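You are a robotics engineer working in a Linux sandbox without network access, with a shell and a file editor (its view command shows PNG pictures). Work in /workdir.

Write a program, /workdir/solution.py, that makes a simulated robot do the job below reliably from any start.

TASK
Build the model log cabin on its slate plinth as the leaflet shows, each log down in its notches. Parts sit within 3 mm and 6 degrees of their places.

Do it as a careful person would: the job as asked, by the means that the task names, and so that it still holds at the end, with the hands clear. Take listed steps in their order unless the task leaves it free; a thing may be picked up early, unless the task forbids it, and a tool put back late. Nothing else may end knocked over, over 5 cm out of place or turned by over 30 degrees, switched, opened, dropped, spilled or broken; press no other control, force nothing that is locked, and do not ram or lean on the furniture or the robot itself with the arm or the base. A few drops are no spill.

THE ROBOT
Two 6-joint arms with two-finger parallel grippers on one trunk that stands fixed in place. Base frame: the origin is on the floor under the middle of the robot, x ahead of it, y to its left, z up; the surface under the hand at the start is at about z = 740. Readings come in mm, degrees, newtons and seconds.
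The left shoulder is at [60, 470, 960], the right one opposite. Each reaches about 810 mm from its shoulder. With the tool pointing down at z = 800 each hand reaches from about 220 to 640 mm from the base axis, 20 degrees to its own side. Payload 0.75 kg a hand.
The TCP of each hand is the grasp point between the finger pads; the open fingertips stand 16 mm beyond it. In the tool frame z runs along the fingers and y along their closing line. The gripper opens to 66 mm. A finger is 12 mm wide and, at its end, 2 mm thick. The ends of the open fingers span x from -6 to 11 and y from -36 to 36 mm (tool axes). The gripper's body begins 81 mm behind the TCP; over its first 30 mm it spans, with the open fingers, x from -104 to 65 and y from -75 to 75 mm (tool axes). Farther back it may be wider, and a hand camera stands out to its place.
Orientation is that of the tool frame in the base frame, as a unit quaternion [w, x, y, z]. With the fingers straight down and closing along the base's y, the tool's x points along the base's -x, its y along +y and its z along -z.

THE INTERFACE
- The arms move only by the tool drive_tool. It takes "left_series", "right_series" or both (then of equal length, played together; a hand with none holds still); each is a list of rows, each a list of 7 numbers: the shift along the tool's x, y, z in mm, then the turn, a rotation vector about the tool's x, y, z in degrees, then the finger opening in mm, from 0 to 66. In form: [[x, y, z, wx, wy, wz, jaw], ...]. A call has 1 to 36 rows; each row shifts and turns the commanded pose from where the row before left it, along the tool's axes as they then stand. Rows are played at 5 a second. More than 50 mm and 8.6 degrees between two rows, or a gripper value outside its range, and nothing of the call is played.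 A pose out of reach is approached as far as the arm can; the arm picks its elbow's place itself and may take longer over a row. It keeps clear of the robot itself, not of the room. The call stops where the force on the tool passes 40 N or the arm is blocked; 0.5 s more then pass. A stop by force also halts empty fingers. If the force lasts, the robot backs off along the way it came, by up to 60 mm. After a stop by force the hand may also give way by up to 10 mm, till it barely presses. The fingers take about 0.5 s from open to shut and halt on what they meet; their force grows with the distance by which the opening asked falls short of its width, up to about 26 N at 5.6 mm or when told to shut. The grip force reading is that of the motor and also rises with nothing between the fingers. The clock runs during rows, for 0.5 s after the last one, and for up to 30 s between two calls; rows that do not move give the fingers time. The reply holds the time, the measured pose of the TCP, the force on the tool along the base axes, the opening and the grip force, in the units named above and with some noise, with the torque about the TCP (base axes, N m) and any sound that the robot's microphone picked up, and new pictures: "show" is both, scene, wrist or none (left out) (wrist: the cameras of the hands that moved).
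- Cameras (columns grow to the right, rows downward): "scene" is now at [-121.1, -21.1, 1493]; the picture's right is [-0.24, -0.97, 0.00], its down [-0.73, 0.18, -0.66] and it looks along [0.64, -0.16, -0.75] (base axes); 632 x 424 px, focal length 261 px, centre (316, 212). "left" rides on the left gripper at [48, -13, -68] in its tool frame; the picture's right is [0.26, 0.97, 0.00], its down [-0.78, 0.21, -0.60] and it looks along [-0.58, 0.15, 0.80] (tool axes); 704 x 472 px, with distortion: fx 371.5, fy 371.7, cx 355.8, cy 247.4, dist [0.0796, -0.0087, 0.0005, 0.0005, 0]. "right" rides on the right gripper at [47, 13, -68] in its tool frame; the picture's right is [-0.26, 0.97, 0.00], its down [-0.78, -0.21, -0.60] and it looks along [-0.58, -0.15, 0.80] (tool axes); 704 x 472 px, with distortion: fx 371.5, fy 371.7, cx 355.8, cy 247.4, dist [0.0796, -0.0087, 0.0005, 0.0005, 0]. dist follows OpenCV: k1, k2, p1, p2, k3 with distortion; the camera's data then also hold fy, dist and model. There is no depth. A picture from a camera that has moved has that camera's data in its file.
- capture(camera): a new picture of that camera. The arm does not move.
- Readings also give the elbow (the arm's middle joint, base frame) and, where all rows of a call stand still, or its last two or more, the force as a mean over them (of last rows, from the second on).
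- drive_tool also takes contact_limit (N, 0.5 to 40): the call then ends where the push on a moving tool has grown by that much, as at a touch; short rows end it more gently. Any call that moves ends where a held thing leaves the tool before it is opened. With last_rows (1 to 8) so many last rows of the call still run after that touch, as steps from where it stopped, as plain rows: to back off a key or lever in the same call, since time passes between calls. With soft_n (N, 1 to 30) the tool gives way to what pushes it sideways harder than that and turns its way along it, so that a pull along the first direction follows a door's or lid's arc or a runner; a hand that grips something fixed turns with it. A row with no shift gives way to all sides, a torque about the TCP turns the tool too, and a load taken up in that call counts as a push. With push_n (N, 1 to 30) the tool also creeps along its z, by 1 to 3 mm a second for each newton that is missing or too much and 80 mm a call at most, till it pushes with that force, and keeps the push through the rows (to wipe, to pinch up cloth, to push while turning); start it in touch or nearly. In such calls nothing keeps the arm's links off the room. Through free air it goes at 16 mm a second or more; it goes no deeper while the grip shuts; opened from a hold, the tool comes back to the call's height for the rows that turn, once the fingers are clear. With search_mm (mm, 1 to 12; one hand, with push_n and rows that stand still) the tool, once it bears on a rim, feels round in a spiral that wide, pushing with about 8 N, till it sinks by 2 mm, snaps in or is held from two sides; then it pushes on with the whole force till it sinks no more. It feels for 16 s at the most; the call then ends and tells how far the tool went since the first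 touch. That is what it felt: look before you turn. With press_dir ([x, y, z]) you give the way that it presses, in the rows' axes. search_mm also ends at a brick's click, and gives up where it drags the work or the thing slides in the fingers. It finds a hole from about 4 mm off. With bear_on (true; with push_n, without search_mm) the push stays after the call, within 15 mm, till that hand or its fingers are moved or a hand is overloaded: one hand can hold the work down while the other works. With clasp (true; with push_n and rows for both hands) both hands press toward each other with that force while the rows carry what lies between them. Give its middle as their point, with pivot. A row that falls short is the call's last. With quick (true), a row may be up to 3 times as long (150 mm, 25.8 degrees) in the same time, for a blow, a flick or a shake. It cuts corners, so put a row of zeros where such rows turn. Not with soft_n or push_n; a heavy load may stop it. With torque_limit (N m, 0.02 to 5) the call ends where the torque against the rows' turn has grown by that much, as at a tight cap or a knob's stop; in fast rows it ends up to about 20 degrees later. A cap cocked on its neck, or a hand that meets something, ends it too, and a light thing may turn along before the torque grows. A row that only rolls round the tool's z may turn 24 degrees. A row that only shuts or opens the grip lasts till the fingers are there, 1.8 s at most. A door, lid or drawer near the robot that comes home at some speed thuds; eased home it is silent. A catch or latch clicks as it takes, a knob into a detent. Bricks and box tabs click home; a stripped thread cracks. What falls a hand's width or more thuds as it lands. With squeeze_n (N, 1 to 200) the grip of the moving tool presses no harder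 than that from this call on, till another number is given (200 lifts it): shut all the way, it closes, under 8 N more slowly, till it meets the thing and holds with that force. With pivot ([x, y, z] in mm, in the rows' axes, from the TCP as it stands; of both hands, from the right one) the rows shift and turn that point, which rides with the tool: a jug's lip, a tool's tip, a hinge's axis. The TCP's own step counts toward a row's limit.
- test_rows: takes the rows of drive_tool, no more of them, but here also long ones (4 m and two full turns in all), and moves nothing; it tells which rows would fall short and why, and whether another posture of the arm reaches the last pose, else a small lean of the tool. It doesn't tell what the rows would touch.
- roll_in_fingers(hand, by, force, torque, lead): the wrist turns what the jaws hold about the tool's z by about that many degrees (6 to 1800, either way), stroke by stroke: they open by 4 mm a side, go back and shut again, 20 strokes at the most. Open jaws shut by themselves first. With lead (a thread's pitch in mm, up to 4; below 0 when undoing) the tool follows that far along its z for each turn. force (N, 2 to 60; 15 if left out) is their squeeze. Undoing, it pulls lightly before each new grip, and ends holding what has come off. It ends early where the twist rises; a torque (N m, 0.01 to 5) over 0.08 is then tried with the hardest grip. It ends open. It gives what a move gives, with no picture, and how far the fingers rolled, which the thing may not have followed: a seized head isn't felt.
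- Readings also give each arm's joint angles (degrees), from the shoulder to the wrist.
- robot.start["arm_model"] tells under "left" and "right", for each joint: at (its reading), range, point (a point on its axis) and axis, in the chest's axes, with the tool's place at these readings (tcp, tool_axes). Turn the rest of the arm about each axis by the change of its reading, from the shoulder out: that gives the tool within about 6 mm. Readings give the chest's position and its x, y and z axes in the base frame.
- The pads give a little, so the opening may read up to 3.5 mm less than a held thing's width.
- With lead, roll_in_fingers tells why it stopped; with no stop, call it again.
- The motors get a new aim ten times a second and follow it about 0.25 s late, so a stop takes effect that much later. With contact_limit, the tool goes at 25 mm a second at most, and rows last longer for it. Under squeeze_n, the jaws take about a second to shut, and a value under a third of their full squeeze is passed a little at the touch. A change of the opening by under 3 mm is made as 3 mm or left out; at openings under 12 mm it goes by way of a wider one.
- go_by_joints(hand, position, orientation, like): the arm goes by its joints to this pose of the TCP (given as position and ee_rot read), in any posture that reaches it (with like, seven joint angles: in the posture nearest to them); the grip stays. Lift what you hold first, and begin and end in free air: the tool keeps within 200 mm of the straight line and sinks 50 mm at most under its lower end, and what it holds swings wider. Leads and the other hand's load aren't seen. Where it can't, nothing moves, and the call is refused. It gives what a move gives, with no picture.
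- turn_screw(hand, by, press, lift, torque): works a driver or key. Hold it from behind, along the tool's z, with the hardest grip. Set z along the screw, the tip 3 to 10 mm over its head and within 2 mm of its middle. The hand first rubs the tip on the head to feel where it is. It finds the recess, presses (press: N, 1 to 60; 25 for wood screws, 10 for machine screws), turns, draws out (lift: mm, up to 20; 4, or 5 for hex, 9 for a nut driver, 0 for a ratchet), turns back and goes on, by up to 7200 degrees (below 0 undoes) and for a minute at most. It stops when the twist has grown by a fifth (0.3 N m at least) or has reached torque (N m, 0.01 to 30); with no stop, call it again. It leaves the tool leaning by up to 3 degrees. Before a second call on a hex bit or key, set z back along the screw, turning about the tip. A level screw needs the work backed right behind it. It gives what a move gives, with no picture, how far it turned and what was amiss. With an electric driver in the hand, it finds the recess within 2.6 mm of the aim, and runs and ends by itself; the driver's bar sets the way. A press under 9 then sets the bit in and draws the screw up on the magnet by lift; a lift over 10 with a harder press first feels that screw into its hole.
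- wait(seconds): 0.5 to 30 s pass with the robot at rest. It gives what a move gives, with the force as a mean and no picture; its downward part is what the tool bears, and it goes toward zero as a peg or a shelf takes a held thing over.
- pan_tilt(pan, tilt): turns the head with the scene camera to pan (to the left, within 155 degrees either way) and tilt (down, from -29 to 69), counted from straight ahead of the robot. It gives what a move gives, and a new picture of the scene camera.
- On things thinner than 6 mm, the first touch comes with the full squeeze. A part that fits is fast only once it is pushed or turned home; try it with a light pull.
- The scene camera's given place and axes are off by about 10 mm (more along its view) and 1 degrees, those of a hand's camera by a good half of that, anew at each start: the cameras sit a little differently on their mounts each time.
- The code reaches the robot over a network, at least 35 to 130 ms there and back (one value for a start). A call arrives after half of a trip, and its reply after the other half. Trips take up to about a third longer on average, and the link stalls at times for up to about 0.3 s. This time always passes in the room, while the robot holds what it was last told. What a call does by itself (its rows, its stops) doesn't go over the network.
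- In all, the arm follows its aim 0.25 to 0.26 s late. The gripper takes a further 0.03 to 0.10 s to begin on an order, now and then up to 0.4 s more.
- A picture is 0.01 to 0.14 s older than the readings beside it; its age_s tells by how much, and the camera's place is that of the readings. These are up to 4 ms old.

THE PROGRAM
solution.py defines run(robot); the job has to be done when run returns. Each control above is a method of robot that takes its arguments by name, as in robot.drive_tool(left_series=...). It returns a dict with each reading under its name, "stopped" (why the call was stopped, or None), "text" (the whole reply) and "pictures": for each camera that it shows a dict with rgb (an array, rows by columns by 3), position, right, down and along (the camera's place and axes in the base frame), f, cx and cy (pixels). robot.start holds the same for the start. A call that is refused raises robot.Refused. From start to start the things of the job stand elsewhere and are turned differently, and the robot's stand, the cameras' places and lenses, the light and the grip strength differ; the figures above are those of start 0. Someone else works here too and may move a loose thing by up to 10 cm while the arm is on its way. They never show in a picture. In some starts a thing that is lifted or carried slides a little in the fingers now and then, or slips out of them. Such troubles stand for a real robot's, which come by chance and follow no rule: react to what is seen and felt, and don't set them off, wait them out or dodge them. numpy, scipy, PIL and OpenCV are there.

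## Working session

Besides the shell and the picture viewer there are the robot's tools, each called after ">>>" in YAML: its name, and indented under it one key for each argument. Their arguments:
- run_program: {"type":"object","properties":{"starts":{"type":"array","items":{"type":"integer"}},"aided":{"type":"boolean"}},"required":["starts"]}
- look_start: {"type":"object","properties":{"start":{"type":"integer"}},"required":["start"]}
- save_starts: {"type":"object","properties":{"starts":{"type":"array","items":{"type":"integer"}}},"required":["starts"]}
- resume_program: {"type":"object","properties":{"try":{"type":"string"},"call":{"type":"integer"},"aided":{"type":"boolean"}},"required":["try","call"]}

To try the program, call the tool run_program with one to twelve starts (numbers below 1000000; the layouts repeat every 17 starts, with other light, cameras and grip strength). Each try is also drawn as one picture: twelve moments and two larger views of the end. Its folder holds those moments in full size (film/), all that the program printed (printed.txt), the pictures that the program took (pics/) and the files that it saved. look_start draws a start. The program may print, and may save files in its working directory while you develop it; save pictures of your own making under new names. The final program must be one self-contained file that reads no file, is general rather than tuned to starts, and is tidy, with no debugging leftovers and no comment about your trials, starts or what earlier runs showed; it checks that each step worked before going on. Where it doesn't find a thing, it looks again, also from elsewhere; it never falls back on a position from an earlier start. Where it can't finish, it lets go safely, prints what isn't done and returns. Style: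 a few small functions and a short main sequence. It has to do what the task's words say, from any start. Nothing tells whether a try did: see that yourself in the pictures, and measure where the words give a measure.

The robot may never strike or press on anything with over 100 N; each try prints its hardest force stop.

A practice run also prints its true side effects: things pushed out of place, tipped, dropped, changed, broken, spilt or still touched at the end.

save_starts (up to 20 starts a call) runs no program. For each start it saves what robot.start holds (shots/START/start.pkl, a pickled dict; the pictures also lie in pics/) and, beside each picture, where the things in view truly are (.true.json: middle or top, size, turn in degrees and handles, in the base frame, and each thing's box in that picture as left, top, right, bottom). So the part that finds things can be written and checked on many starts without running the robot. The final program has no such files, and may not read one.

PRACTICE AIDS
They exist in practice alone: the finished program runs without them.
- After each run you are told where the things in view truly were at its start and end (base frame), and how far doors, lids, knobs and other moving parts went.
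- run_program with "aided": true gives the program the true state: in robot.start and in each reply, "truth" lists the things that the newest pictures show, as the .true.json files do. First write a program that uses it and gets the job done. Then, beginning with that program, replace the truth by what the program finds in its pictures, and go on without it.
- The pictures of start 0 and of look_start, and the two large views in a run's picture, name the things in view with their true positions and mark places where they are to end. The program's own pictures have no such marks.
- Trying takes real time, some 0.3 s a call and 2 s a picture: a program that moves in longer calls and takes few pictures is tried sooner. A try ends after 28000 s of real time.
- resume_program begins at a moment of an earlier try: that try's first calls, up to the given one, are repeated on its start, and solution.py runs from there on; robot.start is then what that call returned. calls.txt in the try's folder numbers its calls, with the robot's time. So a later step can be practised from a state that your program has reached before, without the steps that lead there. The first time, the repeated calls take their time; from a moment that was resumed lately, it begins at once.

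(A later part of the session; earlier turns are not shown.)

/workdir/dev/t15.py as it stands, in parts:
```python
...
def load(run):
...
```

```bash
cd /workdir/runs/017_start0; awk '/STEP 11 /,/TROUBLE/' out.txt | cut -c1-170; cd ../../dev; cat > tr.py <<'EOF'
import sys,pickle,numpy as np
run=sys.argv[1];want=eval(sys.argv[2]);f=open(f'/workdir/runs/{run}/rec.pkl','rb')
i=int(sys.argv[3]) if sys.argv[3:] else 0
while i<=max(want):
    n,k,r=pickle.load(f)
    if i in want and r.get('truth'):
        p=[t for t in r['truth'] if 'plinth' in t['name']][0];a=np.radians(p['yaw']);R=np.array([[np.cos(a),np.sin(a)],[-np.sin(a),np.cos(a)]])
        L=sorted([(t['centre'][2],t['name'][0],*(R@(np.array(t['centre'][:2])-p['centre'][:2])-[0,12.3]),(t['yaw']-p['yaw']+45)%90-45) for t in r['truth'] if t is not p])
        print(i,p['centre'][:2],p['yaw'],' '.join('%s%d(%.1f,%.1f,%d)'%(k,z,x-(58*np.sign(x) if k!='l' else 0),y-(40.15*np.sign(y) if k=='l' and abs(y)>20 else 0),w) for z,k,x,y,w in L if abs(x)<75 and abs(y)<60))
    i+=1
EOF
python tr.py 017_start0 "range(914,992)" 866; python tr.py 016_start0 "[122,181,246,312,367,427,565,636,692,744,823]"
```

```text
STEP 11 long log call 866 time 0 cpu 1 10:47:24
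plan left long log [508.57 174.01 758.65] cost 12.1 grip 84 jaw 36 [-30.87  59.44  60.34  -0.39  61.92  59.27] [ 0. -0. -1.]
  sides long log [0.79 0.79 0.65 0.78] [-5.12 -4.45 -4.39 -4.49] [ 1.    0.64 -0.03 -0.73] 0
  seen 0.79 [ 0.36 -2.54 -0.   -0.    0.    0.08] call 869
    slack [False False  True] [-0.31 -0.32 -0.79 -0.01  0.28  0.19] [506.71 212.14 828.82]
    slack [False False  True] [-0.26 -0.48 -0.48  0.14 -0.05  0.18] [505.41 211.84 827.87]
    slack [False False  True] [-0.26 -0.48 -0.27  0.13 -0.05  0.02] [505.41 211.84 827.87]
    slack [False False  True] [-0.31 -0.49 -0.28  0.07 -0.05 -0.01] [504.73 213.03 826.74]
    creep 13.7 -> 22.7 owed 0.0 [ 4.45 -4.6   0.   -0.57 -0.95  0.08]
    creep 8.0 -> 13.6 owed 0.0 [ 1.02 -1.37  0.   -0.24 -0.31 -0.07]
    creep 8.0 -> 6.5 owed 0.9 [-0.31  0.35 -0.    0.09  0.18 -0.06]
    creep 6.5 -> 0.8 owed 1.7 [-1.04  0.69 -0.    0.09  0.18 -0.06]
    creep 7.3 -> 14.7 owed 1.2 [-1.48  1.03 -0.    0.09  0.18 -0.05]
    creep 5.1 -> 12.1 owed 3.7 [-1.99  1.2  -0.    0.26  0.66 -0.05]
    creep 4.2 -> 6.0 owed 1.9 [ 0.58 -0.42  0.   -0.15 -0.07 -0.04]
    creep 3.0 -> 2.1 owed 0.9 [ 0.76 -0.29  0.   -0.07 -0.15 -0.04]
    creep 2.1 -> -0.1 owed 0.8 [ 0.75 -0.37  0.   -0.07 -0.15 -0.04]
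  gap 19.1 19.7
    slack [False  True False] [-0.25 -1.88 -0.27 -0.04 -0.08  0.03] [508.21 205.22 766.83]
    slack [False  True False] [-0.23 -2.27 -0.29 -0.07 -0.17 -0.1 ] [507.81 205.42 766.71]
    slack [False  True False] [-0.22 -2.25 -0.22  0.02 -0.32 -0.05] [508.68 204.45 770.87]
    creep 4.0 -> -0.6 owed 0.0 [-2.04  1.3   0.    0.4   0.57  0.16]
    creep 25.0 -> 19.9 owed 3.9 [ 1.2  -0.82  0.   -0.01  0.01 -0.02]
    creep 19.9 -> 0.1 owed 4.0 [ 1.23 -0.63  0.   -0.18 -0.31 -0.05]
  hold 0.71 0.71 [-0.7   0.23 -2.27 -0.15 -2.48  0.09] vs nominal [-0.76  0.23 -2.84 -0.15 -2.55  0.09] call 890
pass cost 14.9 grip 7 [ -37.5    58.04   94.16 -103.47   79.12  136.61] [ 58.93  42.84 109.66 160.03  48.61  23.78] [307.33  44.86 841.78]
  hold 0.53 0.53 [ 0.16  0.01  0.03  0.07  0.32 -0.05] vs nominal [-0.61  0.24 -2.81 -0.08 -2.24  0.04] call 892
  taker sees 0.55 [-0.35  3.1   0.67  2.78  1.08 -0.75] call 895
    creep 13.4 -> 24.9 owed 0.1 [-0.42  0.37  1.35  1.02  0.09  0.06]
    creep 8.7 -> 15.8 owed 0.0 [-0.84  0.09 -0.81  0.5   0.21 -0.05]
    creep 8.0 -> 8.2 owed 0.4 [-0.13  0.02 -0.1   0.55  0.26 -0.14]
    creep 8.0 -> -0.4 owed 0.0 [ 0.69 -0.31 -0.6   0.41  0.26 -0.24]
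    creep 6.9 -> 12.8 owed 0.1 [ 0.72 -0.11  0.53  0.58 -0.48  0.  ]
    creep 4.5 -> 8.8 owed 0.5 [ 1.17 -0.23  0.59  0.32 -0.46  0.22]
    creep 3.1 -> 5.3 owed 0.1 [ 0.58 -0.23 -0.32  0.27 -0.29  0.15]
    creep 3.0 -> 2.2 owed 0.0 [ 0.42  0.04  0.9   0.43 -0.41  0.49]
    creep 2.2 -> 0.3 owed 0.4 [0.24 0.11 0.97 0.57 0.02 0.2 ]
  gap 19.1 19.7
    slack [False False  True] [-0.04 -0.76  0.45  0.16  0.24  0.03] [308.27  45.05 838.36]
    creep 4.0 -> 9.1 owed 3.4 [ 4.99 -2.2   4.7  -0.48 -0.6   0.35]
    creep 4.0 -> 5.1 owed 3.4 [ 2.98 -1.5   5.23 -0.69 -0.58  0.06]
    creep 4.0 -> 0.6 owed 2.8 [ 2.19 -1.19  4.98 -0.44 -0.65  0.38]
    creep 40.0 -> 29.9 owed 0.0 [-1.04  0.54 -2.09  0.1   0.   -0.24]
    creep 29.9 -> 0.8 owed 0.8 [-0.59  0.29 -0.98  0.1   0.07 -0.3 ]
  hold 0.74 0.74 [ 0.16  0.04 -0.37  0.17  0.7  -0.23] vs nominal [ 1.27  0.04 -0.51  0.17  1.14 -0.23] call 914
  hold 0.65 0.65 [0.51 0.07 0.23 0.12 0.36 0.14] vs nominal [ 1.78  0.12 -0.28  0.29  1.5  -0.09] call 916
  cabin [0.83 0.   0.57 0.   0.   0.   0.   0.   0.   0.   0.23 0.57] [ 0.14  0.11 -0.57 -0.03  0.06 -0.08  0.02]
  target [-0.12 -0.04  0.62  0.03 -0.06  0.08] part [-2.62 -0.4  31.47 -0.8   0.42 -0.14] rise 32.6
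    slack [False False  True] [-0.28 -1.43 -0.02  0.18  0.37 -0.21] [ 411.43 -198.54  859.38]
    creep 6.5 -> 18.4 owed 6.4 [ 1.26 -1.1   0.   -0.08 -0.09 -0.22]
    creep 6.4 -> 12.8 owed 7.3 [-0.03 -0.74  0.   -0.09  0.05 -0.03]
    creep 4.5 -> 7.8 owed 6.7 [ 0.89  0.06  0.   -0.02  0.11  0.15]
    creep 3.0 -> 5.0 owed 6.9 [ 0.71 -0.35  0.   -0.02  0.11  0.15]
    creep 3.0 -> 2.0 owed 7.0 [ 0.75 -0.38  0.   -0.03 -0.03 -0.03]
    creep 2.0 -> 0.5 owed 7.4 [-1.44  0.57  0.    0.13  0.44  0.13]
    creep 0.5 -> -0.8 owed 6.7 [0.11 1.08 0.   0.2  0.22 0.01]
  hold 0.55 0.55 [ 0.01  0.01 -0.01 -0.03  0.32  0.07] vs nominal [ 1.79  0.13 -0.29  0.25  1.83 -0.02] call 925
  cabin [0.83 0.   0.42 0.   0.   0.   0.   0.   0.   0.   0.19 0.31] [ 0.13  0.14 -0.68 -0.03  0.15  0.08  0.01]
  target [ 0.18 -0.1   0.74  0.03 -0.15 -0.08] part [-0.43 -1.03 11.5  -0.53 -0.1   0.09] rise 12.3
    sink 1.5 -> 10.4 owed 0.4 caught 0 [ 0.89  1.19  0.    0.47 -0.16 -0.05] [0. 0.] [-1.3, -0.4, 2.3]
    sink 1.5 -> 8.9 owed 0.4 caught 0 [-0.82  0.8   0.    0.45  0.46  0.22] [0. 0.] [1.6, 0.5, 1.9]
    sink 1.5 -> 8.5 owed 1.5 caught 0 [-0.82  0.8   0.    0.45  0.46  0.22] [0. 0.] [2.0, 0.7, 2.5]
    sink 1.5 -> 6.8 owed 1.3 caught 0 [0.14 0.26 0.   0.36 0.23 0.1 ] [0. 0.] [0.1, 0.3, 1.6]
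    sink 1.5 -> 4.5 owed 0.5 caught 0 [ 0.45 -0.19  0.    0.01  0.23 -0.06] [0. 0.] [1.9, 0.5, 3.3]
    sink 1.5 -> 4.2 owed 1.7 caught 0 [-0.08 -0.26  0.   -0.17  0.38 -0.04] [0. 0.] [-0.4, 1.3, 4.4]
    sink 1.5 -> 4.0 owed 3.0 caught 0 [ 0.12 -0.65  0.   -0.43  0.44  0.05] [0. 0.] [-0.2, 0.1, 7.0]
    sink 1.5 -> 3.7 owed 4.2 caught 0 [-0.39 -0.59  0.   -0.52  0.52  0.06] [0. 0.] [-1.9, -1.8, 10.0]
    sink 0.3 -> 3.3 owed 4.0 caught 1 [-0.67  0.11  0.   -0.45  0.43  0.12] [-0.85 -0.31] [-3.1, -2.6, 7.5]
    sink 0.5 -> 3.2 owed 4.4 caught 2 [-0.67  0.11  0.   -0.45  0.43  0.12] [ 0.28 -1.24] [-3.6, -1.6, 8.0]
    sink 0.1 -> 3.2 owed 4.6 caught 3 [-0.67  0.11  0.   -0.45  0.43  0.12] [ 1.52 -0.37] [-2.9, -1.0, 8.1]
    sink 0.1 -> 3.2 owed 4.7 caught 4 [-0.67  0.11  0.   -0.45  0.43  0.12] [1.38 1.16] [-5.0, -3.6, 8.3]
    sink 0.1 -> 3.1 owed 4.7 caught 5 [-0.77  0.01  0.   -0.45  0.43  0.12] [0.1  2.01] [-4.6, -3.3, 9.8]
    sink 0.1 -> 3.1 owed 4.9 caught 6 [-1.05 -0.07  0.   -0.16  0.34  0.28] [-1.41  1.69] [-4.7, -3.2, 8.8]
    sink 0.1 -> 3.1 owed 5.0 caught 7 [-1.15 -0.1   0.    0.01  0.35  0.28] [-2.34  0.45] [-1.0, -2.1, 9.7]
    sink 0.1 -> 1.3 owed 3.4 caught 8 [ 0.38  0.7   0.    0.36 -0.28  0.19] [-2.29 -1.1 ] [1.3, -1.8, 5.0]
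    sink 1.1 -> 1.2 owed 4.4 caught 8 [ 0.58  0.7   0.    0.36 -0.28  0.19] [-2.29 -1.1 ] [-1.0, -1.6, 6.3]
  SUNK 1.2 caught 8 [ 0.58  0.7   0.    0.36 -0.28  0.19]
  hold 0.53 0.53 [-0.14  0.01  0.05 -0.08  1.1  -0.04] vs nominal [ 1.65  0.14 -0.24  0.17  2.93 -0.06] call 943
  cabin [0.84 0.   0.09 0.   0.   0.   0.   0.   0.   0.   0.22 0.  ] [-0.07 -0.01 -0.25 -0.09  0.07  0.05 -0.04]
  target [ 0.21  0.12  0.37  0.09 -0.07 -0.05] part [-0.63 -0.77  1.54 -1.52  0.17 -0.16] rise 3.7
    slack [False  True False] [ 0.47 -1.43  0.58  0.13 -0.17 -0.16] [ 413.44 -198.49  829.97]
    creep 4.0 -> 5.5 owed 3.6 [ 2.76  0.76  0.   -0.07 -0.37 -0.3 ]
    creep 4.0 -> 5.0 owed 7.1 [ 4.42  1.58  0.    0.3  -0.71 -0.1 ]
    creep 4.0 -> 2.6 owed 8.8 [ 3.13  1.63  0.    0.36 -0.29 -0.13]
    creep 2.6 -> -0.6 owed 8.1 [ 0.8  -0.06  0.    0.29 -0.24  0.04]
    creep 8.0 -> 2.8 owed 1.4 [ 0.77 -1.    0.    0.05 -0.31 -0.14]
    creep 2.8 -> -1.2 owed 0.2 [ 0.65 -0.88  0.    0.05 -0.29 -0.23]
    slack [False  True False] [ 0.23 -0.81 -0.43 -0.01 -0.47  0.28] [ 413.53 -198.56  846.56]
    slack [False  True False] [ 0.18 -0.67 -0.43  0.06 -0.15  0.09] [ 414.03 -198.37  844.74]
    creep 3.0 -> 3.0 owed 1.9 [-1.09 -1.57  0.    1.38  0.01  0.01]
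    creep 3.0 -> 2.4 owed 4.4 [-1.92 -3.15  0.    0.86  0.16 -0.05]
    creep 2.4 -> -0.6 owed 3.8 [-0.34 -1.06  0.    0.23 -0.08 -0.34]
  hold 0.54 0.54 [ 0.06  0.01 -0.28 -0.08 -0.56  0.09] vs nominal [ 1.7   0.16 -0.52  0.09  2.37  0.03] call 956
  cabin [0.74 0.   0.45 0.   0.   0.   0.   0.   0.   0.   0.09 0.36] [-0.21 -0.92  1.16 -0.15 -0.16  0.1  -0.06]
  target [ 0.1   1.12 -1.    0.15  0.16 -0.1 ] part [ 0.46 -0.08 13.43  0.26 -0.01  0.32] rise 13.8
    sink 1.5 -> 12.3 owed 0.3 caught 0 [ 0.66  0.5   0.   -0.17 -0.07 -0.33] [0. 0.] [0.3, 0.7, 1.3]
    sink 1.5 -> 11.1 owed 0.7 caught 0 [ 0.54 -0.45  0.   -0.61  0.12 -0.06] [0. 0.] [-0.7, 0.7, 1.9]
    sink 1.5 -> 9.4 owed 0.5 caught 0 [ 0.75 -0.27  0.   -0.61  0.11 -0.05] [0. 0.] [0.2, 1.2, 2.6]
    sink 1.5 -> 8.9 owed 1.5 caught 0 [ 0.72 -0.27  0.   -0.62  0.27 -0.03] [0. 0.] [0.3, 0.8, 2.7]
    sink 1.5 -> 6.8 owed 0.9 caught 0 [ 0.55  0.77  0.   -0.19  0.2   0.05] [0. 0.] [-0.3, 0.1, 3.1]
    sink 1.5 -> 6.5 owed 2.1 caught 0 [ 0.22  0.68  0.   -0.18  0.35  0.16] [0. 0.] [-1.2, -1.1, 5.0]
    sink 1.5 -> 6.3 owed 3.3 caught 0 [-0.18  0.44  0.   -0.27  0.41  0.25] [0. 0.] [-3.0, -1.6, 8.2]
    sink 1.2 -> 5.9 owed 4.1 caught 0 [-0.76  0.1   0.   -0.61  0.37  0.41] [0. 0.] [-5.8, -4.3, 11.4]
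    sink 0.4 -> 5.9 owed 4.5 caught 1 [-0.96 -0.26  0.   -0.79  0.35  0.48] [-0.85 -0.31] [-4.3, -2.5, 10.8]
    sink 0.1 -> 6.0 owed 4.7 caught 2 [-1.36 -0.75  0.   -0.78  0.36  0.4 ] [ 0.28 -1.24] [-1.3, -0.5, 10.2]
    sink 0.1 -> 6.1 owed 5.0 caught 3 [-1.45 -0.72  0.   -0.71  0.3   0.31] [ 1.52 -0.37] [-3.2, -2.3, 7.6]
    sink 0.1 -> 6.0 owed 5.1 caught 4 [-1.44 -0.57  0.   -0.8   0.24  0.13] [1.38 1.16] [-3.0, -0.4, 7.8]
    sink 0.1 -> 6.0 owed 5.2 caught 5 [-1.55 -0.5   0.   -0.63  0.25  0.13] [0.1  2.01] [-4.6, -3.8, 8.6]
    sink 0.1 -> 5.9 owed 5.3 caught 6 [-1.35 -0.52  0.   -0.44  0.24  0.22] [-1.41  1.69] [-0.5, -2.4, 9.3]
    sink 0.1 -> 5.9 owed 5.4 caught 7 [-1.07 -0.63  0.    0.01  0.33  0.32] [-2.34  0.45] [1.0, -0.4, 9.3]
    sink 0.1 -> 6.0 owed 5.7 caught 8 [-0.36 -0.59  0.    0.09  0.26  0.31] [-2.29 -1.1 ] [6.1, 2.2, 8.7]
    sink 0.1 -> 2.4 owed 2.3 caught 9 [ 5.45  3.08  0.    0.51 -0.24 -0.09] [-1.35 -2.34] [3.6, 1.6, 2.4]
    sink 1.5 -> 1.9 owed 3.3 caught 9 [ 5.54  3.27  0.    0.5  -0.21 -0.25] [-1.35 -2.34] [-0.8, -1.4, 4.7]
    sink 1.2 -> 1.4 owed 3.9 caught 9 [ 4.48  3.14  0.   -0.04 -0.36 -0.53] [-1.35 -2.34] [-4.6, -4.0, 9.2]
  SUNK 1.4 caught 9 [ 4.48  3.14  0.   -0.04 -0.36 -0.53]
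  hold 0.65 0.65 [ 0.41 -0.01 -0.01 -0.01  0.68 -0.03] vs nominal [ 2.11  0.14 -0.53  0.08  3.05 -0.  ] call 976
  cabin [0.82 0.   0.   0.   0.   0.   0.   0.   0.   0.19 0.34 0.  ] [-0.3  -1.78  0.08  0.15  0.33 -0.58 -0.05]
  target [-0.04  1.72 -0.21 -0.15 -0.33  0.58] part [-4.29 -4.13  0.47 -0.34  0.79 -0.11] rise 1.0
    slack [False  True False] [-0.13 -1.53 -0.43  0.08 -0.02 -0.37] [ 408.88 -200.46  822.91]
    slack [False  True False] [-0.13 -1.88 -0.47  0.17 -0.13 -0.28] [ 408.38 -200.87  822.93]
    slack [False  True False] [-0.17 -1.82 -0.36  0.31 -0.15 -0.41] [ 409.8  -199.98  826.64]
    creep 4.0 -> 3.7 owed 1.6 [ 1.78 -1.81 -0.65 -0.01 -0.1  -0.44]
    creep 3.7 -> -2.0 owed 0.0 [-0.94 -1.86 -0.53 -0.44  0.39 -0.03]
    creep 22.5 -> 12.3 owed 1.7 [ 0.13 -0.13 -0.05 -0.27  0.11 -0.27]
    creep 12.3 -> -0.8 owed 0.9 [-0.65 -0.61 -0.16 -0.23 -0.11  0.09]
INSPECT 10 long log 0.79 0.80 [-2.93 -4.38 -0.49 -0.52  0.19 -1.08] off 5.3 rise -0.1 call 990
INSPECT 11 long log 0.79 0.80 [-5.35 -5.48 -0.45 -1.11  0.18 -0.56] off 7.7 rise -0.0 call 990
TROUBLE a long log is out of place call 990
914 [436.0, -211.0] -85.0 s767(-0.3,-2.2,1) s767(-0.8,-1.2,0) l777(-1.6,-2.1,0) l777(-1.6,-2.1,0) s787(-2.4,-3.0,0) s787(-1.9,-2.2,0) l797(-3.6,-1.9,0) l797(-1.7,-3.1,0) s807(-2.3,-2.0,-2) s807(-1.8,-1.2,-1) l817(-0.5,-1.2,0)
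915 [436.0, -211.0] -85.0 s767(-0.3,-2.2,1) s767(-0.8,-1.2,0) l777(-1.6,-2.1,0) l777(-1.6,-2.1,0) s787(-2.4,-3.0,0) s787(-1.9,-2.2,0) l797(-3.6,-1.9,0) l797(-1.7,-3.1,0) s807(-2.3,-2.0,-2) s807(-1.8,-1.2,-1) l817(-0.5,-1.2,0) l848(-6.8,-3.7,-1)
916 [436.0, -211.0] -85.0 s767(-0.3,-2.2,1) s767(-0.8,-1.2,0) l777(-1.6,-2.1,0) l777(-1.6,-2.1,0) s787(-2.4,-3.0,0) s787(-1.9,-2.2,0) l797(-3.6,-1.9,0) l797(-1.7,-3.1,0) s807(-2.3,-2.0,-2) s807(-1.8,-1.2,-1) l817(-0.5,-1.2,0) l848(-6.8,-3.7,-1)
917 [436.0, -211.0] -85.0 s767(-0.3,-2.2,1) s767(-0.8,-1.2,0) l777(-1.6,-2.1,0) l777(-1.6,-2.1,0) s787(-2.4,-3.0,0) s787(-1.9,-2.2,0) l797(-3.6,-1.9,0) l797(-1.7,-3.1,0) s807(-2.3,-2.0,-2) s807(-1.8,-1.2,-1) l817(-0.5,-1.2,0) l847(-6.9,-4.7,-1)
918 [436.0, -211.0] -85.0 s767(-0.3,-2.2,1) s767(-0.8,-1.2,0) l777(-1.6,-2.1,0) l777(-1.6,-2.1,0) s787(-2.4,-3.0,0) s787(-1.9,-2.2,0) l797(-3.6,-1.9,0) l797(-1.7,-3.1,0) s807(-2.3,-2.0,-2) s807(-1.8,-1.2,-1) l817(-0.5,-1.2,0) l847(-7.7,-2.6,0)
919 [436.0, -211.0] -85.0 s767(-0.3,-2.2,1) s767(-0.8,-1.2,0) l777(-1.6,-2.1,0) l777(-1.6,-2.1,0) s787(-2.4,-3.0,0) s787(-1.9,-2.2,0) l797(-3.6,-1.9,0) l797(-1.7,-3.1,0) s807(-2.3,-2.0,-2) s807(-1.8,-1.2,-1) l817(-0.5,-1.2,0) l842(-7.6,-1.6,-1)
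920 [436.0, -211.0] -85.0 s767(-0.3,-2.2,1) s767(-0.8,-1.2,0) l777(-1.6,-2.1,0) l777(-1.6,-2.1,0) s787(-2.4,-3.0,0) s787(-1.9,-2.2,0) l797(-3.6,-1.9,0) l797(-1.7,-3.1,0) s807(-2.3,-2.0,-2) s807(-1.8,-1.2,-1) l817(-0.5,-1.2,0) l837(-6.7,-2.7,-1)
921 [436.0, -211.0] -85.0 s767(-0.3,-2.2,1) s767(-0.8,-1.2,0) l777(-1.6,-2.1,0) l777(-1.6,-2.1,0) s787(-2.4,-3.0,0) s787(-1.9,-2.2,0) l797(-3.6,-1.9,0) l797(-1.7,-3.1,0) s807(-2.3,-2.0,-2) s807(-1.8,-1.2,-1) l817(-0.5,-1.2,0) l834(-6.7,-2.7,-1)
922 [436.0, -211.0] -85.0 s767(-0.3,-2.2,1) s767(-0.8,-1.2,0) l777(-1.6,-2.1,0) l777(-1.6,-2.1,0) s787(-2.4,-3.0,0) s787(-1.9,-2.2,0) l797(-3.6,-1.9,0) l797(-1.7,-3.1,0) s807(-2.3,-2.0,-2) s807(-1.8,-1.2,-1) l817(-0.5,-1.2,0) l831(-6.7,-2.7,-1)
923 [436.0, -211.0] -85.0 s767(-0.3,-2.2,1) s767(-0.8,-1.2,0) l777(-1.6,-2.1,0) l777(-1.6,-2.1,0) s787(-2.4,-3.0,0) s787(-1.9,-2.2,0) l797(-3.6,-1.9,0) l797(-1.7,-3.1,0) s807(-2.3,-2.0,-2) s807(-1.8,-1.2,-1) l817(-0.5,-1.2,0) l829(-5.4,0.2,-1)
924 [436.0, -211.0] -85.0 s767(-0.3,-2.2,1) s767(-0.8,-1.2,0) l777(-1.6,-2.1,0) l777(-1.6,-2.1,0) s787(-2.4,-3.0,0) s787(-1.9,-2.2,0) l797(-3.6,-1.9,0) l797(-1.7,-3.1,0) s807(-2.3,-2.0,-2) s807(-1.8,-1.2,-1) l817(-0.5,-1.2,0) l828(-5.6,-1.8,-1)
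925 [436.0, -211.0] -85.0 s767(-0.3,-2.2,1) s767(-0.8,-1.2,0) l777(-1.6,-2.1,0) l777(-1.6,-2.1,0) s787(-2.4,-3.0,0) s787(-1.9,-2.2,0) l797(-3.6,-1.9,0) l797(-1.7,-3.1,0) s807(-2.3,-2.0,-2) s807(-1.8,-1.2,-1) l817(-0.5,-1.2,0) l828(-5.6,-1.8,-1)
926 [436.0, -211.0] -85.0 s767(-0.3,-2.2,1) s767(-0.8,-1.2,0) l777(-1.6,-2.1,0) l777(-1.6,-2.1,0) s787(-2.4,-3.0,0) s787(-1.9,-2.2,0) l797(-3.6,-1.9,0) l797(-1.7,-3.1,0) s807(-2.3,-2.0,-2) s807(-1.8,-1.2,-1) l817(-0.5,-1.2,0) l827(-5.6,-1.8,-1)
927 [436.0, -211.0] -85.0 s767(-0.3,-2.2,1) s767(-0.8,-1.2,0) l777(-1.6,-2.1,0) l777(-1.6,-2.1,0) s787(-2.4,-3.0,0) s787(-1.9,-2.2,0) l797(-3.6,-1.9,0) l797(-1.7,-3.1,0) s807(-2.3,-2.0,-2) s807(-1.8,-1.2,-1) l817(-0.5,-1.2,0) l825(-5.5,-0.8,-1)
928 [436.0, -211.0] -85.0 s767(-0.3,-2.2,1) s767(-0.8,-1.2,0) l777(-1.6,-2.1,0) l777(-1.6,-2.1,0) s787(-2.4,-3.0,0) s787(-1.9,-2.2,0) l797(-3.6,-1.9,0) l797(-1.7,-3.1,0) s807(-2.3,-2.0,-2) s807(-1.8,-1.2,-1) l817(-0.5,-1.2,0) l825(-5.5,-0.8,-1)
929 [436.0, -211.0] -85.0 s767(-0.3,-2.2,1) s767(-0.8,-1.2,0) l777(-1.6,-2.1,0) l777(-1.6,-2.1,0) s787(-2.4,-3.0,0) s787(-1.9,-2.2,0) l797(-3.6,-1.9,0) l797(-1.7,-3.1,0) s807(-2.3,-2.0,-2) s807(-1.8,-1.2,-1) l817(-0.5,-1.2,0) l823(-6.6,-1.7,-1)
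< truncated lines 145-151 >
...) s807(-1.8,-1.2,0) l817(-1.5,-1.1,0) l820(-6.5,-0.7,-1)
937 [436.0, -211.0] -85.0 s767(-0.3,-2.2,0) s767(-0.8,-1.2,0) l777(-1.6,-2.1,0) l777(-1.6,-2.1,0) s787(-2.4,-3.0,0) s787(-2.9,-2.1,0) l797(-3.6,-1.9,0) l797(-2.6,-2.0,0) s807(-3.3,-1.9,-2) s807(-2.8,-1.1,0) l817(-1.5,-1.1,0) l820(-6.5,-0.7,-1)
938 [436.0, -211.0] -85.0 s767(-0.3,-2.2,0) s767(-0.8,-1.2,0) l777(-1.6,-2.1,0) l777(-1.6,-2.1,0) s787(-2.4,-3.0,0) s787(-2.9,-2.1,0) l796(-3.6,-1.9,0) l797(-2.6,-2.0,0) s807(-3.2,-0.9,-2) s807(-2.8,-1.1,0) l817(-1.5,-1.1,0) l820(-6.5,-0.7,-1)
939 [436.0, -211.0] -85.0 s767(-0.3,-2.2,0) s767(-0.8,-1.2,0) l777(-1.6,-2.1,0) l777(-1.6,-2.1,0) s787(-3.3,-1.9,0) s787(-2.9,-2.1,0) l797(-3.5,-1.0,0) l797(-2.6,-2.0,0) s807(-3.2,-0.9,-2) s807(-2.7,-0.1,0) l817(-1.5,-1.1,0) l820(-6.4,0.3,-1)
940 [436.0, -211.0] -85.0 s767(-0.3,-2.2,0) s767(-0.8,-1.2,0) l777(-1.6,-2.1,0) l777(-1.6,-2.1,0) s787(-3.3,-1.9,0) s787(-2.9,-2.1,0) l797(-3.5,-1.0,0) l797(-2.6,-2.0,0) s807(-3.2,-0.9,-2) s807(-2.7,-0.1,0) l817(-1.5,-1.1,0) l820(-6.4,0.3,-1)
941 [436.0, -211.0] -85.0 s767(-0.3,-2.2,0) s767(-0.8,-1.2,0) l777(-1.6,-2.1,0) l777(-1.6,-2.1,0) s787(-3.3,-1.9,0) s787(-2.9,-2.1,0) l797(-3.5,-1.0,0) l797(-2.6,-2.0,0) s807(-3.2,-0.9,-1) s807(-2.8,-1.1,-1) l817(-1.5,-1.1,0) l818(-5.6,-1.8,-1)
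942 [436.0, -211.0] -85.0 s767(-0.3,-2.2,0) s767(-0.8,-1.2,0) l777(-1.6,-2.1,0) l777(-1.6,-2.1,0) s787(-3.3,-1.9,0) s787(-2.9,-2.1,0) l797(-3.6,-1.9,0) l797(-2.6,-2.0,0) s807(-3.2,-0.9,-1) s807(-3.8,-1.0,-1) l817(-1.5,-1.1,-1) l818(-5.6,-1.8,-1)
943 [436.0, -211.0] -85.0 s767(-0.3,-2.2,0) s767(-0.8,-1.2,0) l777(-1.6,-2.1,0) l777(-1.6,-2.1,0) s787(-3.3,-1.9,0) s787(-2.9,-2.1,0) l797(-3.6,-1.9,0) l797(-2.6,-2.0,0) s807(-3.2,-0.9,-1) s807(-3.8,-1.0,-1) l817(-1.5,-1.1,-1) l818(-5.6,-1.8,-1)
944 [436.0, -211.0] -85.0 s767(-0.3,-2.2,0) s767(-0.8,-1.2,0) l777(-1.6,-2.1,0) l777(-1.6,-2.1,0) s787(-3.4,-2.9,0) s787(-2.9,-2.1,0) l797(-3.6,-1.9,0) l797(-2.6,-2.0,0) s807(-4.3,-1.8,-1) s807(-3.9,-2.0,-1) l817(-2.6,-2.0,-1) l818(-5.7,-2.8,-1)
945 [436.0, -211.0] -85.0 s767(-0.3,-2.2,0) s767(-0.8,-1.2,0) l777(-1.6,-2.1,0) l777(-1.6,-2.1,0) s787(-3.4,-2.9,0) s787(-2.9,-2.1,0) l797(-3.7,-2.9,0) l797(-2.7,-3.0,0) s807(-3.5,-3.9,-1) s807(-3.1,-4.1,0) l817(-2.8,-4.0,-1) l818(-4.9,-4.9,-1)
946 [436.0, -211.0] -85.0 s767(-0.3,-2.2,0) s767(-0.8,-1.2,0) l777(-1.6,-2.1,0) l777(-1.6,-2.1,0) s787(-2.4,-3.0,0) s787(-2.0,-3.1,0) l797(-2.8,-4.0,0) l797(-1.8,-4.1,0) s807(-3.6,-4.9,0) s807(-3.2,-5.1,0) l817(-1.9,-5.1,-1) l819(-4.0,-5.9,-1)
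947 [436.0, -211.0] -85.0 s767(-0.3,-2.2,0) s767(-0.8,-1.2,0) l777(-1.6,-2.1,0) l777(-1.6,-2.1,0) s787(-2.4,-3.0,0) s787(-2.0,-3.1,0) l797(-2.8,-4.0,0) l797(-1.8,-4.1,0) s807(-3.6,-4.9,0) s807(-3.2,-5.1,0) l817(-1.9,-5.1,-1) l821(-4.9,-4.9,-1)
948 [436.0, -211.0] -85.0 s767(-0.3,-2.2,0) s767(-0.8,-1.2,0) l777(-1.6,-2.1,0) l777(-1.6,-2.1,0) s787(-2.4,-3.0,0) s787(-2.0,-3.1,0) l797(-2.8,-4.0,0) l797(-1.8,-4.1,0) s807(-3.6,-4.9,0) s807(-3.2,-5.1,0) l817(-1.9,-5.1,-1) l824(-5.7,-2.8,-1)
949 [436.0, -211.0] -85.0 s767(-0.3,-2.2,0) s767(-0.8,-1.2,0) l777(-1.6,-2.1,0) l777(-1.6,-2.1,0) s787(-2.4,-3.0,0) s787(-2.0,-3.1,0) l797(-2.8,-4.0,0) l797(-1.8,-4.1,0) s807(-3.6,-4.9,0) s807(-3.2,-5.1,0) l817(-1.9,-5.1,-1) l831(-6.7,-2.7,-1)
950 [436.0, -211.0] -85.0 s767(-0.3,-2.2,0) s767(-0.8,-1.2,0) l777(-1.6,-2.1,0) l777(-1.6,-2.1,0) s787(-2.4,-3.0,0) s787(-2.0,-3.1,0) l797(-2.8,-4.0,0) l797(-1.8,-4.1,0) s807(-3.6,-4.9,0) s807(-3.2,-5.1,0) l817(-1.9,-5.1,-1) l835(-6.7,-2.7,-1)
951 [436.0, -211.0] -85.0 s767(-0.3,-2.2,0) s767(-0.8,-1.2,0) l777(-1.6,-2.1,0) l777(-1.6,-2.1,0) s787(-2.4,-3.0,0) s787(-2.0,-3.1,0) l797(-2.8,-4.0,0) l797(-1.8,-4.1,0) s807(-3.6,-4.9,0) s807(-3.2,-5.1,0) l817(-1.9,-5.1,-1) l835(-6.7,-2.7,-1)
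952 [436.0, -211.0] -85.0 s767(-0.3,-2.2,0) s767(-0.8,-1.2,0) l777(-1.6,-2.1,0) l777(-1.6,-2.1,0) s787(-2.4,-3.0,0) s787(-2.0,-3.1,0) l797(-2.8,-4.0,0) l797(-1.8,-4.1,0) s807(-3.6,-4.9,0) s807(-3.2,-5.1,0) l817(-1.9,-5.1,-1) l833(-6.6,-1.7,-1)
953 [436.0, -211.0] -85.0 s767(-0.3,-2.2,0) s767(-0.8,-1.2,0) l777(-1.6,-2.1,0) l777(-1.6,-2.1,0) s787(-2.4,-3.0,0) s787(-2.0,-3.1,0) l797(-2.8,-4.0,0) l797(-1.8,-4.1,0) s807(-3.6,-4.9,0) s807(-3.2,-5.1,0) l817(-1.9,-5.1,-1) l832(-7.4,0.4,-1)
954 [436.0, -211.0] -85.0 s767(-0.3,-2.2,0) s767(-0.8,-1.2,0) l777(-1.6,-2.1,0) l777(-1.6,-2.1,0) s787(-2.4,-3.0,0) s787(-2.0,-3.1,0) l797(-2.8,-4.0,0) l797(-1.8,-4.1,0) s807(-3.6,-4.9,0) s807(-3.2,-5.1,0) l817(-1.9,-5.1,-1) l831(-9.4,0.6,-1)
955 [436.0, -211.0] -85.0 s767(-0.3,-2.2,0) s767(-0.8,-1.2,0) l777(-1.6,-2.1,0) l777(-1.6,-2.1,0) s787(-2.4,-3.0,0) s787(-2.0,-3.1,0) l797(-2.8,-4.0,0) l797(-1.8,-4.1,0) s807(-3.6,-4.9,0) s807(-3.2,-5.1,0) l817(-1.9,-5.1,-1) l828(-7.5,-0.6,0)
956 [436.0, -211.0] -85.0 s767(-0.3,-2.2,0) s767(-0.8,-1.2,0) l777(-1.6,-2.1,0) l777(-1.6,-2.1,0) s787(-2.4,-3.0,0) s787(-2.0,-3.1,0) l797(-2.8,-4.0,0) l797(-1.8,-4.1,0) s807(-3.6,-4.9,0) s807(-3.2,-5.1,0) l817(-1.9,-5.1,-1) l828(-7.5,-0.6,0)
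957 [436.0, -211.0] -85.0 s767(-0.3,-2.2,0) s767(-0.8,-1.2,0) l777(-1.6,-2.1,0) l777(-1.6,-2.1,0) s787(-2.4,-3.0,0) s787(-2.0,-3.1,0) l797(-2.8,-4.0,0) l797(-1.8,-4.1,0) s807(-3.6,-4.9,0) s807(-3.2,-5.1,0) l817(-1.9,-5.1,-1) l827(-7.6,-1.6,0)
958 [436.0, -211.0] -85.0 s767(-0.3,-2.2,0) s767(-0.8,-1.2,0) l777(-1.6,-2.1,0) l777(-1.6,-2.1,0) s787(-2.4,-3.0,0) s787(-2.0,-3.1,0) l797(-2.8,-4.0,0) l797(-1.8,-4.1,0) s807(-3.6,-4.9,0) s807(-3.2,-5.1,0) l817(-1.9,-5.1,-1) l826(-8.6,-1.5,-1)
959 [436.0, -211.0] -85.0 s767(-0.3,-2.2,0) s767(-0.8,-1.2,0) l777(-1.6,-2.1,0) l777(-1.6,-2.1,0) s787(-2.4,-3.0,0) s787(-2.0,-3.1,0) l797(-2.8,-4.0,0) l797(-1.8,-4.1,0) s807(-3.6,-4.9,0) s807(-3.2,-5.1,0) l817(-1.9,-5.1,-1) l824(-8.6,-1.5,-1)
960 [436.0, -211.0] -85.0 s767(-0.3,-2.2,0) s767(-0.8,-1.2,0) l777(-1.6,-2.1,0) l777(-1.6,-2.1,0) s787(-2.4,-3.0,0) s787(-2.0,-3.1,0) l797(-2.8,-4.0,0) l797(-1.8,-4.1,0) s807(-3.6,-4.9,0) s807(-3.2,-5.1,0) l817(-1.9,-5.1,-1) l824(-8.6,-1.5,-1)
961 [436.0, -211.0] -85.0 s767(-0.3,-2.2,0) s767(-0.8,-1.2,0) l777(-1.6,-2.1,0) l777(-1.6,-2.1,0) s787(-2.4,-3.0,0) s787(-2.0,-3.1,0) l797(-2.8,-4.0,0) l797(-1.8,-4.1,0) s807(-3.6,-4.9,0) s807(-3.2,-5.1,0) l817(-1.9,-5.1,-1) l822(-6.6,-1.7,-1)
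962 [436.0, -211.0] -85.0 s767(-0.3,-2.2,0) s767(-0.8,-1.2,0) l777(-1.6,-2.1,0) l777(-1.6,-2.1,0) s787(-2.4,-3.0,0) s787(-2.0,-3.1,0) l797(-2.8,-4.0,0) l797(-1.8,-4.1,0) s807(-3.6,-4.9,0) s807(-3.2,-5.1,0) l817(-1.9,-5.1,-1) l821(-6.6,-1.7,-1)
963 [436.0, -211.0] -85.0 s767(-0.3,-2.2,0) s767(-0.8,-1.2,0) l777(-1.6,-2.1,0) l777(-1.6,-2.1,0) s787(-2.4,-3.0,0) s787(-2.0,-3.1,0) l797(-2.7,-3.0,0) l797(-1.8,-4.1,0) s807(-3.5,-3.9,0) s807(-3.2,-5.1,0) l817(-1.8,-4.1,-1) l821(-7.5,-0.6,-1)
964 [436.0, -211.0] -85.0 s767(-0.3,-2.2,0) s767(-0.8,-1.2,0) l777(-1.6,-2.1,0) l777(-1.6,-2.1,0) s787(-3.3,-1.9,0) s787(-3.0,-3.1,0) l796(-3.7,-2.9,0) l797(-2.8,-4.0,0) s807(-3.5,-3.9,-1) s807(-4.1,-4.0,0) l817(-2.8,-4.0,-1) l821(-7.5,-0.6,-1)
965 [436.0, -211.0] -85.0 s767(-0.3,-2.2,0) s767(-0.8,-1.2,0) l777(-1.6,-2.1,0) l777(-1.6,-2.1,0) s787(-3.3,-1.9,0) s787(-3.0,-3.1,0) l796(-3.7,-2.9,0) l797(-2.7,-3.0,0) s807(-3.4,-2.9,-1) s807(-4.1,-4.0,-1) l817(-2.8,-4.0,-1) l821(-8.5,-0.5,-1)
966 [436.0, -211.0] -85.0 s767(-0.3,-2.2,0) s767(-0.8,-1.2,0) l777(-1.6,-2.1,0) l777(-1.6,-2.1,0) s787(-3.3,-1.9,0) s787(-2.9,-2.1,0) l797(-3.7,-2.9,0) l797(-2.7,-3.0,0) s807(-4.4,-2.8,-1) s807(-4.1,-4.0,-1) l817(-2.7,-3.0,-1) l821(-8.4,0.5,-1)
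967 [436.0, -211.0] -85.0 s767(-0.3,-2.2,0) s767(-0.8,-1.2,0) l777(-1.6,-2.1,0) l777(-1.6,-2.1,0) s787(-3.3,-1.9,0) s787(-2.9,-2.1,0) l797(-3.7,-2.9,0) l797(-2.7,-3.0,0) s807(-4.4,-2.8,-1) s807(-4.1,-4.0,-1) l817(-2.7,-3.0,-1) l821(-8.4,0.5,-1)
968 [436.0, -211.0] -85.0 s767(-0.3,-2.2,0) s767(-0.8,-1.2,0) l777(-1.6,-2.1,0) l777(-1.6,-2.1,0) s787(-3.3,-1.9,0) s787(-2.9,-2.1,0) l797(-3.7,-2.9,0) l797(-2.7,-3.0,0) s807(-3.4,-2.9,-1) s807(-4.1,-4.0,0) l817(-2.7,-3.0,-1) l821(-8.4,0.5,-1)
969 [436.0, -211.0] -85.0 s767(-0.3,-2.2,0) s767(-0.8,-1.2,0) l777(-1.6,-2.1,0) l777(-1.6,-2.1,0) s787(-3.3,-1.9,0) s787(-2.9,-2.1,0) l797(-3.7,-2.9,0) l797(-2.7,-3.0,0) s807(-3.4,-2.9,-1) s807(-4.1,-4.0,0) l817(-2.7,-3.0,-1) l821(-8.4,0.5,-1)
970 [436.0, -211.0] -85.0 s767(-0.3,-2.2,0) s767(-0.8,-1.2,0) l777(-1.6,-2.1,0) l777(-1.6,-2.1,0) s787(-2.3,-2.0,0) s787(-2.9,-2.1,0) l796(-3.7,-2.9,0) l797(-2.7,-3.0,0) s806(-3.4,-2.9,-1) s807(-4.1,-4.0,0) l817(-2.7,-3.0,-1) l821(-8.4,0.5,-1)
971 [436.0, -211.0] -85.0 s767(-0.3,-2.2,0) s767(-0.8,-1.2,0) l777(-1.6,-2.1,0) l777(-1.6,-2.1,0) s787(-2.3,-2.0,0) s787(-3.0,-3.1,0) l796(-3.7,-2.9,0) l797(-2.7,-3.0,0) s806(-3.4,-2.9,-1) s807(-4.1,-4.0,-1) l817(-2.8,-4.0,-1) l821(-8.5,-0.5,-1)
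972 [436.0, -211.0] -85.0 s767(-0.3,-2.2,0) s767(-0.8,-1.2,0) l777(-1.6,-2.1,0) l777(-1.6,-2.1,0) s787(-2.4,-3.0,0) s787(-3.0,-3.1,0) l796(-3.7,-2.9,0) l797(-2.8,-4.0,0) s807(-3.5,-3.9,-1) s807(-4.1,-4.0,-1) l817(-2.8,-4.0,-1) l821(-8.5,-0.5,-1)
973 [436.0, -211.0] -85.0 s767(-0.3,-2.2,0) s767(-0.8,-1.2,0) l777(-1.6,-2.1,0) l777(-1.6,-2.1,0) s787(-2.4,-3.0,0) s787(-3.0,-3.1,0) l797(-3.8,-3.9,0) l798(-2.8,-4.0,0) s807(-3.7,-5.9,-1) s808(-4.2,-6.0,0) l817(-5.0,-6.8,0) l819(-3.0,-6.0,-1)
974 [436.0, -211.0] -85.0 s767(-0.3,-2.2,0) s767(-0.8,-1.2,0) l777(-1.6,-2.1,0) l777(-1.6,-2.1,0) s787(-2.4,-3.0,0) s787(-3.0,-3.1,0) l797(-3.8,-3.9,0) l798(-2.9,-5.0,0) s807(-3.7,-5.9,0) s808(-4.2,-6.0,0) l817(-5.0,-6.8,0) l819(-3.0,-6.0,-1)
975 [436.0, -211.0] -85.0 s767(-1.3,-2.1,0) s767(-0.8,-1.2,0) l777(-2.6,-2.0,0) l777(-1.6,-2.1,0) s787(-3.4,-2.9,0) s787(-3.0,-3.1,0) l797(-3.8,-3.9,0) l797(-2.8,-4.0,0) s807(-4.6,-4.8,0) s807(-4.2,-5.0,0) l816(-5.0,-5.8,0) l817(-3.0,-6.0,-1)
976 [436.0, -211.0] -85.0 s767(-1.3,-2.1,0) s767(-0.8,-1.2,0) l777(-2.6,-2.0,0) l777(-1.6,-2.1,0) s787(-3.4,-2.9,0) s787(-3.0,-3.1,0) l797(-3.8,-3.9,0) l797(-2.8,-4.0,0) s807(-4.6,-4.8,0) s807(-4.2,-5.0,0) l816(-5.0,-5.8,0) l817(-2.9,-5.0,-1)
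977 [436.0, -211.0] -85.0 s767(-1.3,-2.1,0) s767(-0.8,-1.2,0) l777(-2.6,-2.0,0) l777(-1.6,-2.1,0) s787(-3.4,-2.9,0) s787(-3.0,-3.1,0) l797(-3.8,-3.9,0) l797(-2.8,-4.0,0) s807(-4.6,-4.8,0) s807(-4.2,-5.0,0) l817(-5.0,-5.8,0) l817(-2.9,-5.0,-1)
978 [436.0, -211.0] -85.0 s767(-1.3,-2.1,0) s767(-0.8,-1.2,0) l777(-2.6,-2.0,0) l777(-1.6,-2.1,0) s787(-3.4,-2.9,0) s787(-3.0,-3.1,0) l797(-3.8,-3.9,0) l797(-2.8,-4.0,0) s807(-4.6,-4.8,0) s807(-4.2,-5.0,0) l817(-5.0,-5.8,0) l817(-2.9,-5.0,-1)
979 [436.0, -211.0] -85.0 s767(-1.3,-2.1,0) s767(-0.8,-1.2,0) l777(-2.6,-2.0,0) l777(-1.6,-2.1,0) s787(-3.4,-2.9,0) s787(-3.0,-3.1,0) l797(-3.8,-3.9,0) l797(-2.8,-4.0,0) s807(-4.6,-4.8,0) s807(-4.2,-5.0,0) l817(-5.0,-5.8,0) l817(-2.9,-5.0,-1)
980 [436.0, -211.0] -85.0 s767(-1.3,-2.1,0) s767(-0.8,-1.2,0) l777(-2.6,-2.0,0) l777(-1.6,-2.1,0) s787(-3.4,-2.9,0) s787(-3.0,-3.1,0) l797(-3.8,-3.9,0) l797(-2.8,-4.0,0) s807(-4.6,-4.8,0) s807(-4.2,-5.0,0) l817(-5.0,-5.8,0) l817(-2.9,-5.0,-1)
981 [436.0, -211.0] -85.0 s767(-1.3,-2.1,0) s767(-0.8,-1.2,0) l777(-2.6,-2.0,0) l777(-1.6,-2.1,0) s787(-3.4,-2.9,0) s787(-3.0,-3.1,0) l797(-3.8,-3.9,0) l797(-2.8,-4.0,0) s807(-4.6,-4.8,0) s807(-4.2,-5.0,0) l817(-5.0,-5.8,0) l817(-2.9,-5.0,-1)
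982 [436.0, -211.0] -85.0 s767(-1.3,-2.1,0) s767(-0.8,-1.2,0) l777(-2.6,-2.0,0) l777(-1.6,-2.1,0) s787(-3.4,-2.9,0) s787(-3.0,-3.1,0) l797(-3.8,-3.9,0) l797(-2.8,-4.0,0) s807(-4.6,-4.8,0) s807(-4.2,-5.0,0) l817(-5.0,-5.8,0) l817(-2.9,-5.0,-1)
983 [436.0, -211.0] -85.0 s767(-1.3,-2.1,0) s767(-0.8,-1.2,0) l777(-2.6,-2.0,0) l777(-1.6,-2.1,0) s787(-3.4,-2.9,0) s787(-3.0,-3.1,0) l797(-3.8,-3.9,0) l797(-2.8,-4.0,0) s807(-4.6,-4.8,0) s807(-4.2,-5.0,0) l817(-5.0,-5.8,0) l817(-2.9,-5.0,-1)
984 [436.0, -211.0] -85.0 s767(-1.3,-2.1,0) s767(-0.8,-1.2,0) l777(-2.6,-2.0,0) l777(-1.6,-2.1,0) s787(-3.4,-2.9,0) s787(-3.0,-3.1,0) l797(-3.8,-3.9,0) l797(-2.8,-4.0,0) s807(-4.6,-4.8,0) s807(-4.2,-5.0,0) l817(-5.0,-5.8,0) l817(-2.9,-5.0,-1)
985 [436.0, -211.0] -85.0 s767(-1.3,-2.1,0) s767(-0.8,-1.2,0) l777(-2.6,-2.0,0) l777(-1.6,-2.1,0) s787(-3.4,-2.9,0) s787(-3.0,-3.1,0) l797(-3.8,-3.9,0) l797(-2.8,-4.0,0) s807(-4.6,-4.8,0) s807(-4.2,-5.0,0) l817(-5.0,-5.8,0) l817(-2.9,-5.0,-1)
986 [436.0, -211.0] -85.0 s767(-1.3,-2.1,0) s767(-0.8,-1.2,0) l777(-2.6,-2.0,0) l777(-1.6,-2.1,0) s787(-3.4,-2.9,0) s787(-3.0,-3.1,0) l797(-3.8,-3.9,0) l797(-2.8,-4.0,0) s807(-4.6,-4.8,0) s807(-4.2,-5.0,0) l817(-5.0,-5.8,0) l817(-2.9,-5.0,-1)
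987 [436.0, -211.0] -85.0 s767(-1.3,-2.1,0) s767(-0.8,-1.2,0) l777(-2.6,-2.0,0) l777(-1.6,-2.1,0) s787(-3.4,-2.9,0) s787(-3.0,-3.1,0) l797(-3.8,-3.9,0) l797(-2.8,-4.0,0) s807(-4.6,-4.8,0) s807(-4.2,-5.0,0) l817(-5.0,-5.8,0) l817(-2.9,-5.0,-1)
988 [436.0, -211.0] -85.0 s767(-1.3,-2.1,0) s767(-0.8,-1.2,0) l777(-2.6,-2.0,0) l777(-1.6,-2.1,0) s787(-3.4,-2.9,0) s787(-3.0,-3.1,0) l797(-3.8,-3.9,0) l797(-2.8,-4.0,0) s807(-4.6,-4.8,0) s807(-4.2,-5.0,0) l817(-5.0,-5.8,0) l817(-2.9,-5.0,-1)
989 [436.0, -211.0] -85.0 s767(-1.3,-2.1,0) s767(-0.8,-1.2,0) l777(-2.6,-2.0,0) l777(-1.6,-2.1,0) s787(-3.4,-2.9,0) s787(-3.0,-3.1,0) l797(-3.8,-3.9,0) l797(-2.8,-4.0,0) s807(-4.6,-4.8,0) s807(-4.2,-5.0,0) l817(-5.0,-5.8,0) l817(-2.9,-5.0,-1)
990 [436.0, -211.0] -85.0 s767(-1.3,-2.1,0) s767(-0.8,-1.2,0) l777(-2.6,-2.0,0) l777(-1.6,-2.1,0) s787(-3.4,-2.9,0) s787(-3.0,-3.1,0) l797(-3.8,-3.9,0) l797(-2.8,-4.0,0) s807(-4.6,-4.8,0) s807(-4.2,-5.0,0) l817(-5.0,-5.8,0) l817(-2.9,-5.0,-1)
991 [436.0, -211.0] -85.0 s767(-1.3,-2.1,0) s767(-0.8,-1.2,0) l777(-2.6,-2.0,0) l777(-1.6,-2.1,0) s787(-3.4,-2.9,0) s787(-3.0,-3.1,0) l797(-3.8,-3.9,0) l797(-2.8,-4.0,0) s807(-4.6,-4.8,0) s807(-4.2,-5.0,0) l817(-5.0,-5.8,0) l817(-2.9,-5.0,-1)
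122 [436.0, -211.0] -85.0 s767(0.4,1.7,1)
181 [436.0, -211.0] -85.0 s767(-0.1,0.8,1) s767(0.4,1.7,1)
246 [436.0, -211.0] -85.0 s767(-0.2,-0.2,1) s767(0.4,0.7,1) l777(-1.4,-0.1,0)
312 [436.0, -211.0] -85.0 s767(-0.2,-0.2,1) s767(0.3,-0.3,1) l777(-1.5,-1.1,-1) l780(0.4,-2.3,3)
367 [436.0, -211.0] -85.0 s767(-0.2,-0.2,1) s767(0.3,-0.3,1) l777(-1.4,-0.1,0) l780(0.4,-2.3,3) s787(-0.6,0.8,0)
427 [436.0, -211.0] -85.0 s767(-0.2,-0.2,0) s767(-0.7,-0.2,0) l777(-1.4,-0.1,0) l779(-0.6,-2.2,2) s789(-0.6,1.7,-1) s792(-2.0,2.0,1)
565 [436.0, -211.0] -85.0 s767(-0.2,-0.2,0) s767(-0.7,-0.2,0) l777(-1.4,-0.1,0) l777(-1.4,-0.1,0) s787(-1.2,-0.1,0) s787(-0.6,0.8,-1) l797(-0.4,-0.2,0)
636 [436.0, -211.0] -85.0 s767(-0.3,-2.2,1) s767(-0.8,-1.2,1) l777(-1.6,-2.1,0) l777(-0.6,-2.2,0) s787(-2.4,-3.0,1) s787(-1.9,-2.2,0) l797(-2.7,-3.0,1) l799(-2.1,-8.1,0)
692 [436.0, -211.0] -85.0 s767(-0.3,-2.2,1) s767(-0.8,-1.2,0) l777(-1.6,-2.1,0) l777(-1.6,-2.1,0) s787(-2.4,-3.0,1) s787(-2.0,-3.1,0) l797(-2.7,-3.0,1) l797(-1.7,-3.1,1) s807(-2.8,-1.1,0)
744 [436.0, -211.0] -85.0 s767(-0.3,-2.2,1) s767(-0.8,-1.2,0) l777(-1.6,-2.1,0) l777(-1.6,-2.1,0) s787(-2.4,-3.0,0) s787(-1.9,-2.2,0) l797(-3.6,-1.9,0) l797(-2.7,-3.0,0) s807(-2.8,-1.1,0) s811(-2.0,2.0,0)
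823 [436.0, -211.0] -85.0 s767(-0.3,-2.2,1) s767(-0.8,-1.2,0) l777(-1.6,-2.1,0) l777(-1.6,-2.1,0) s787(-2.4,-3.0,0) s787(-1.9,-2.2,0) l797(-3.6,-1.9,0) l797(-1.7,-3.1,0) s807(-2.3,-2.0,-2) s807(-1.8,-1.2,-1) l817(-0.5,-1.2,0)
```

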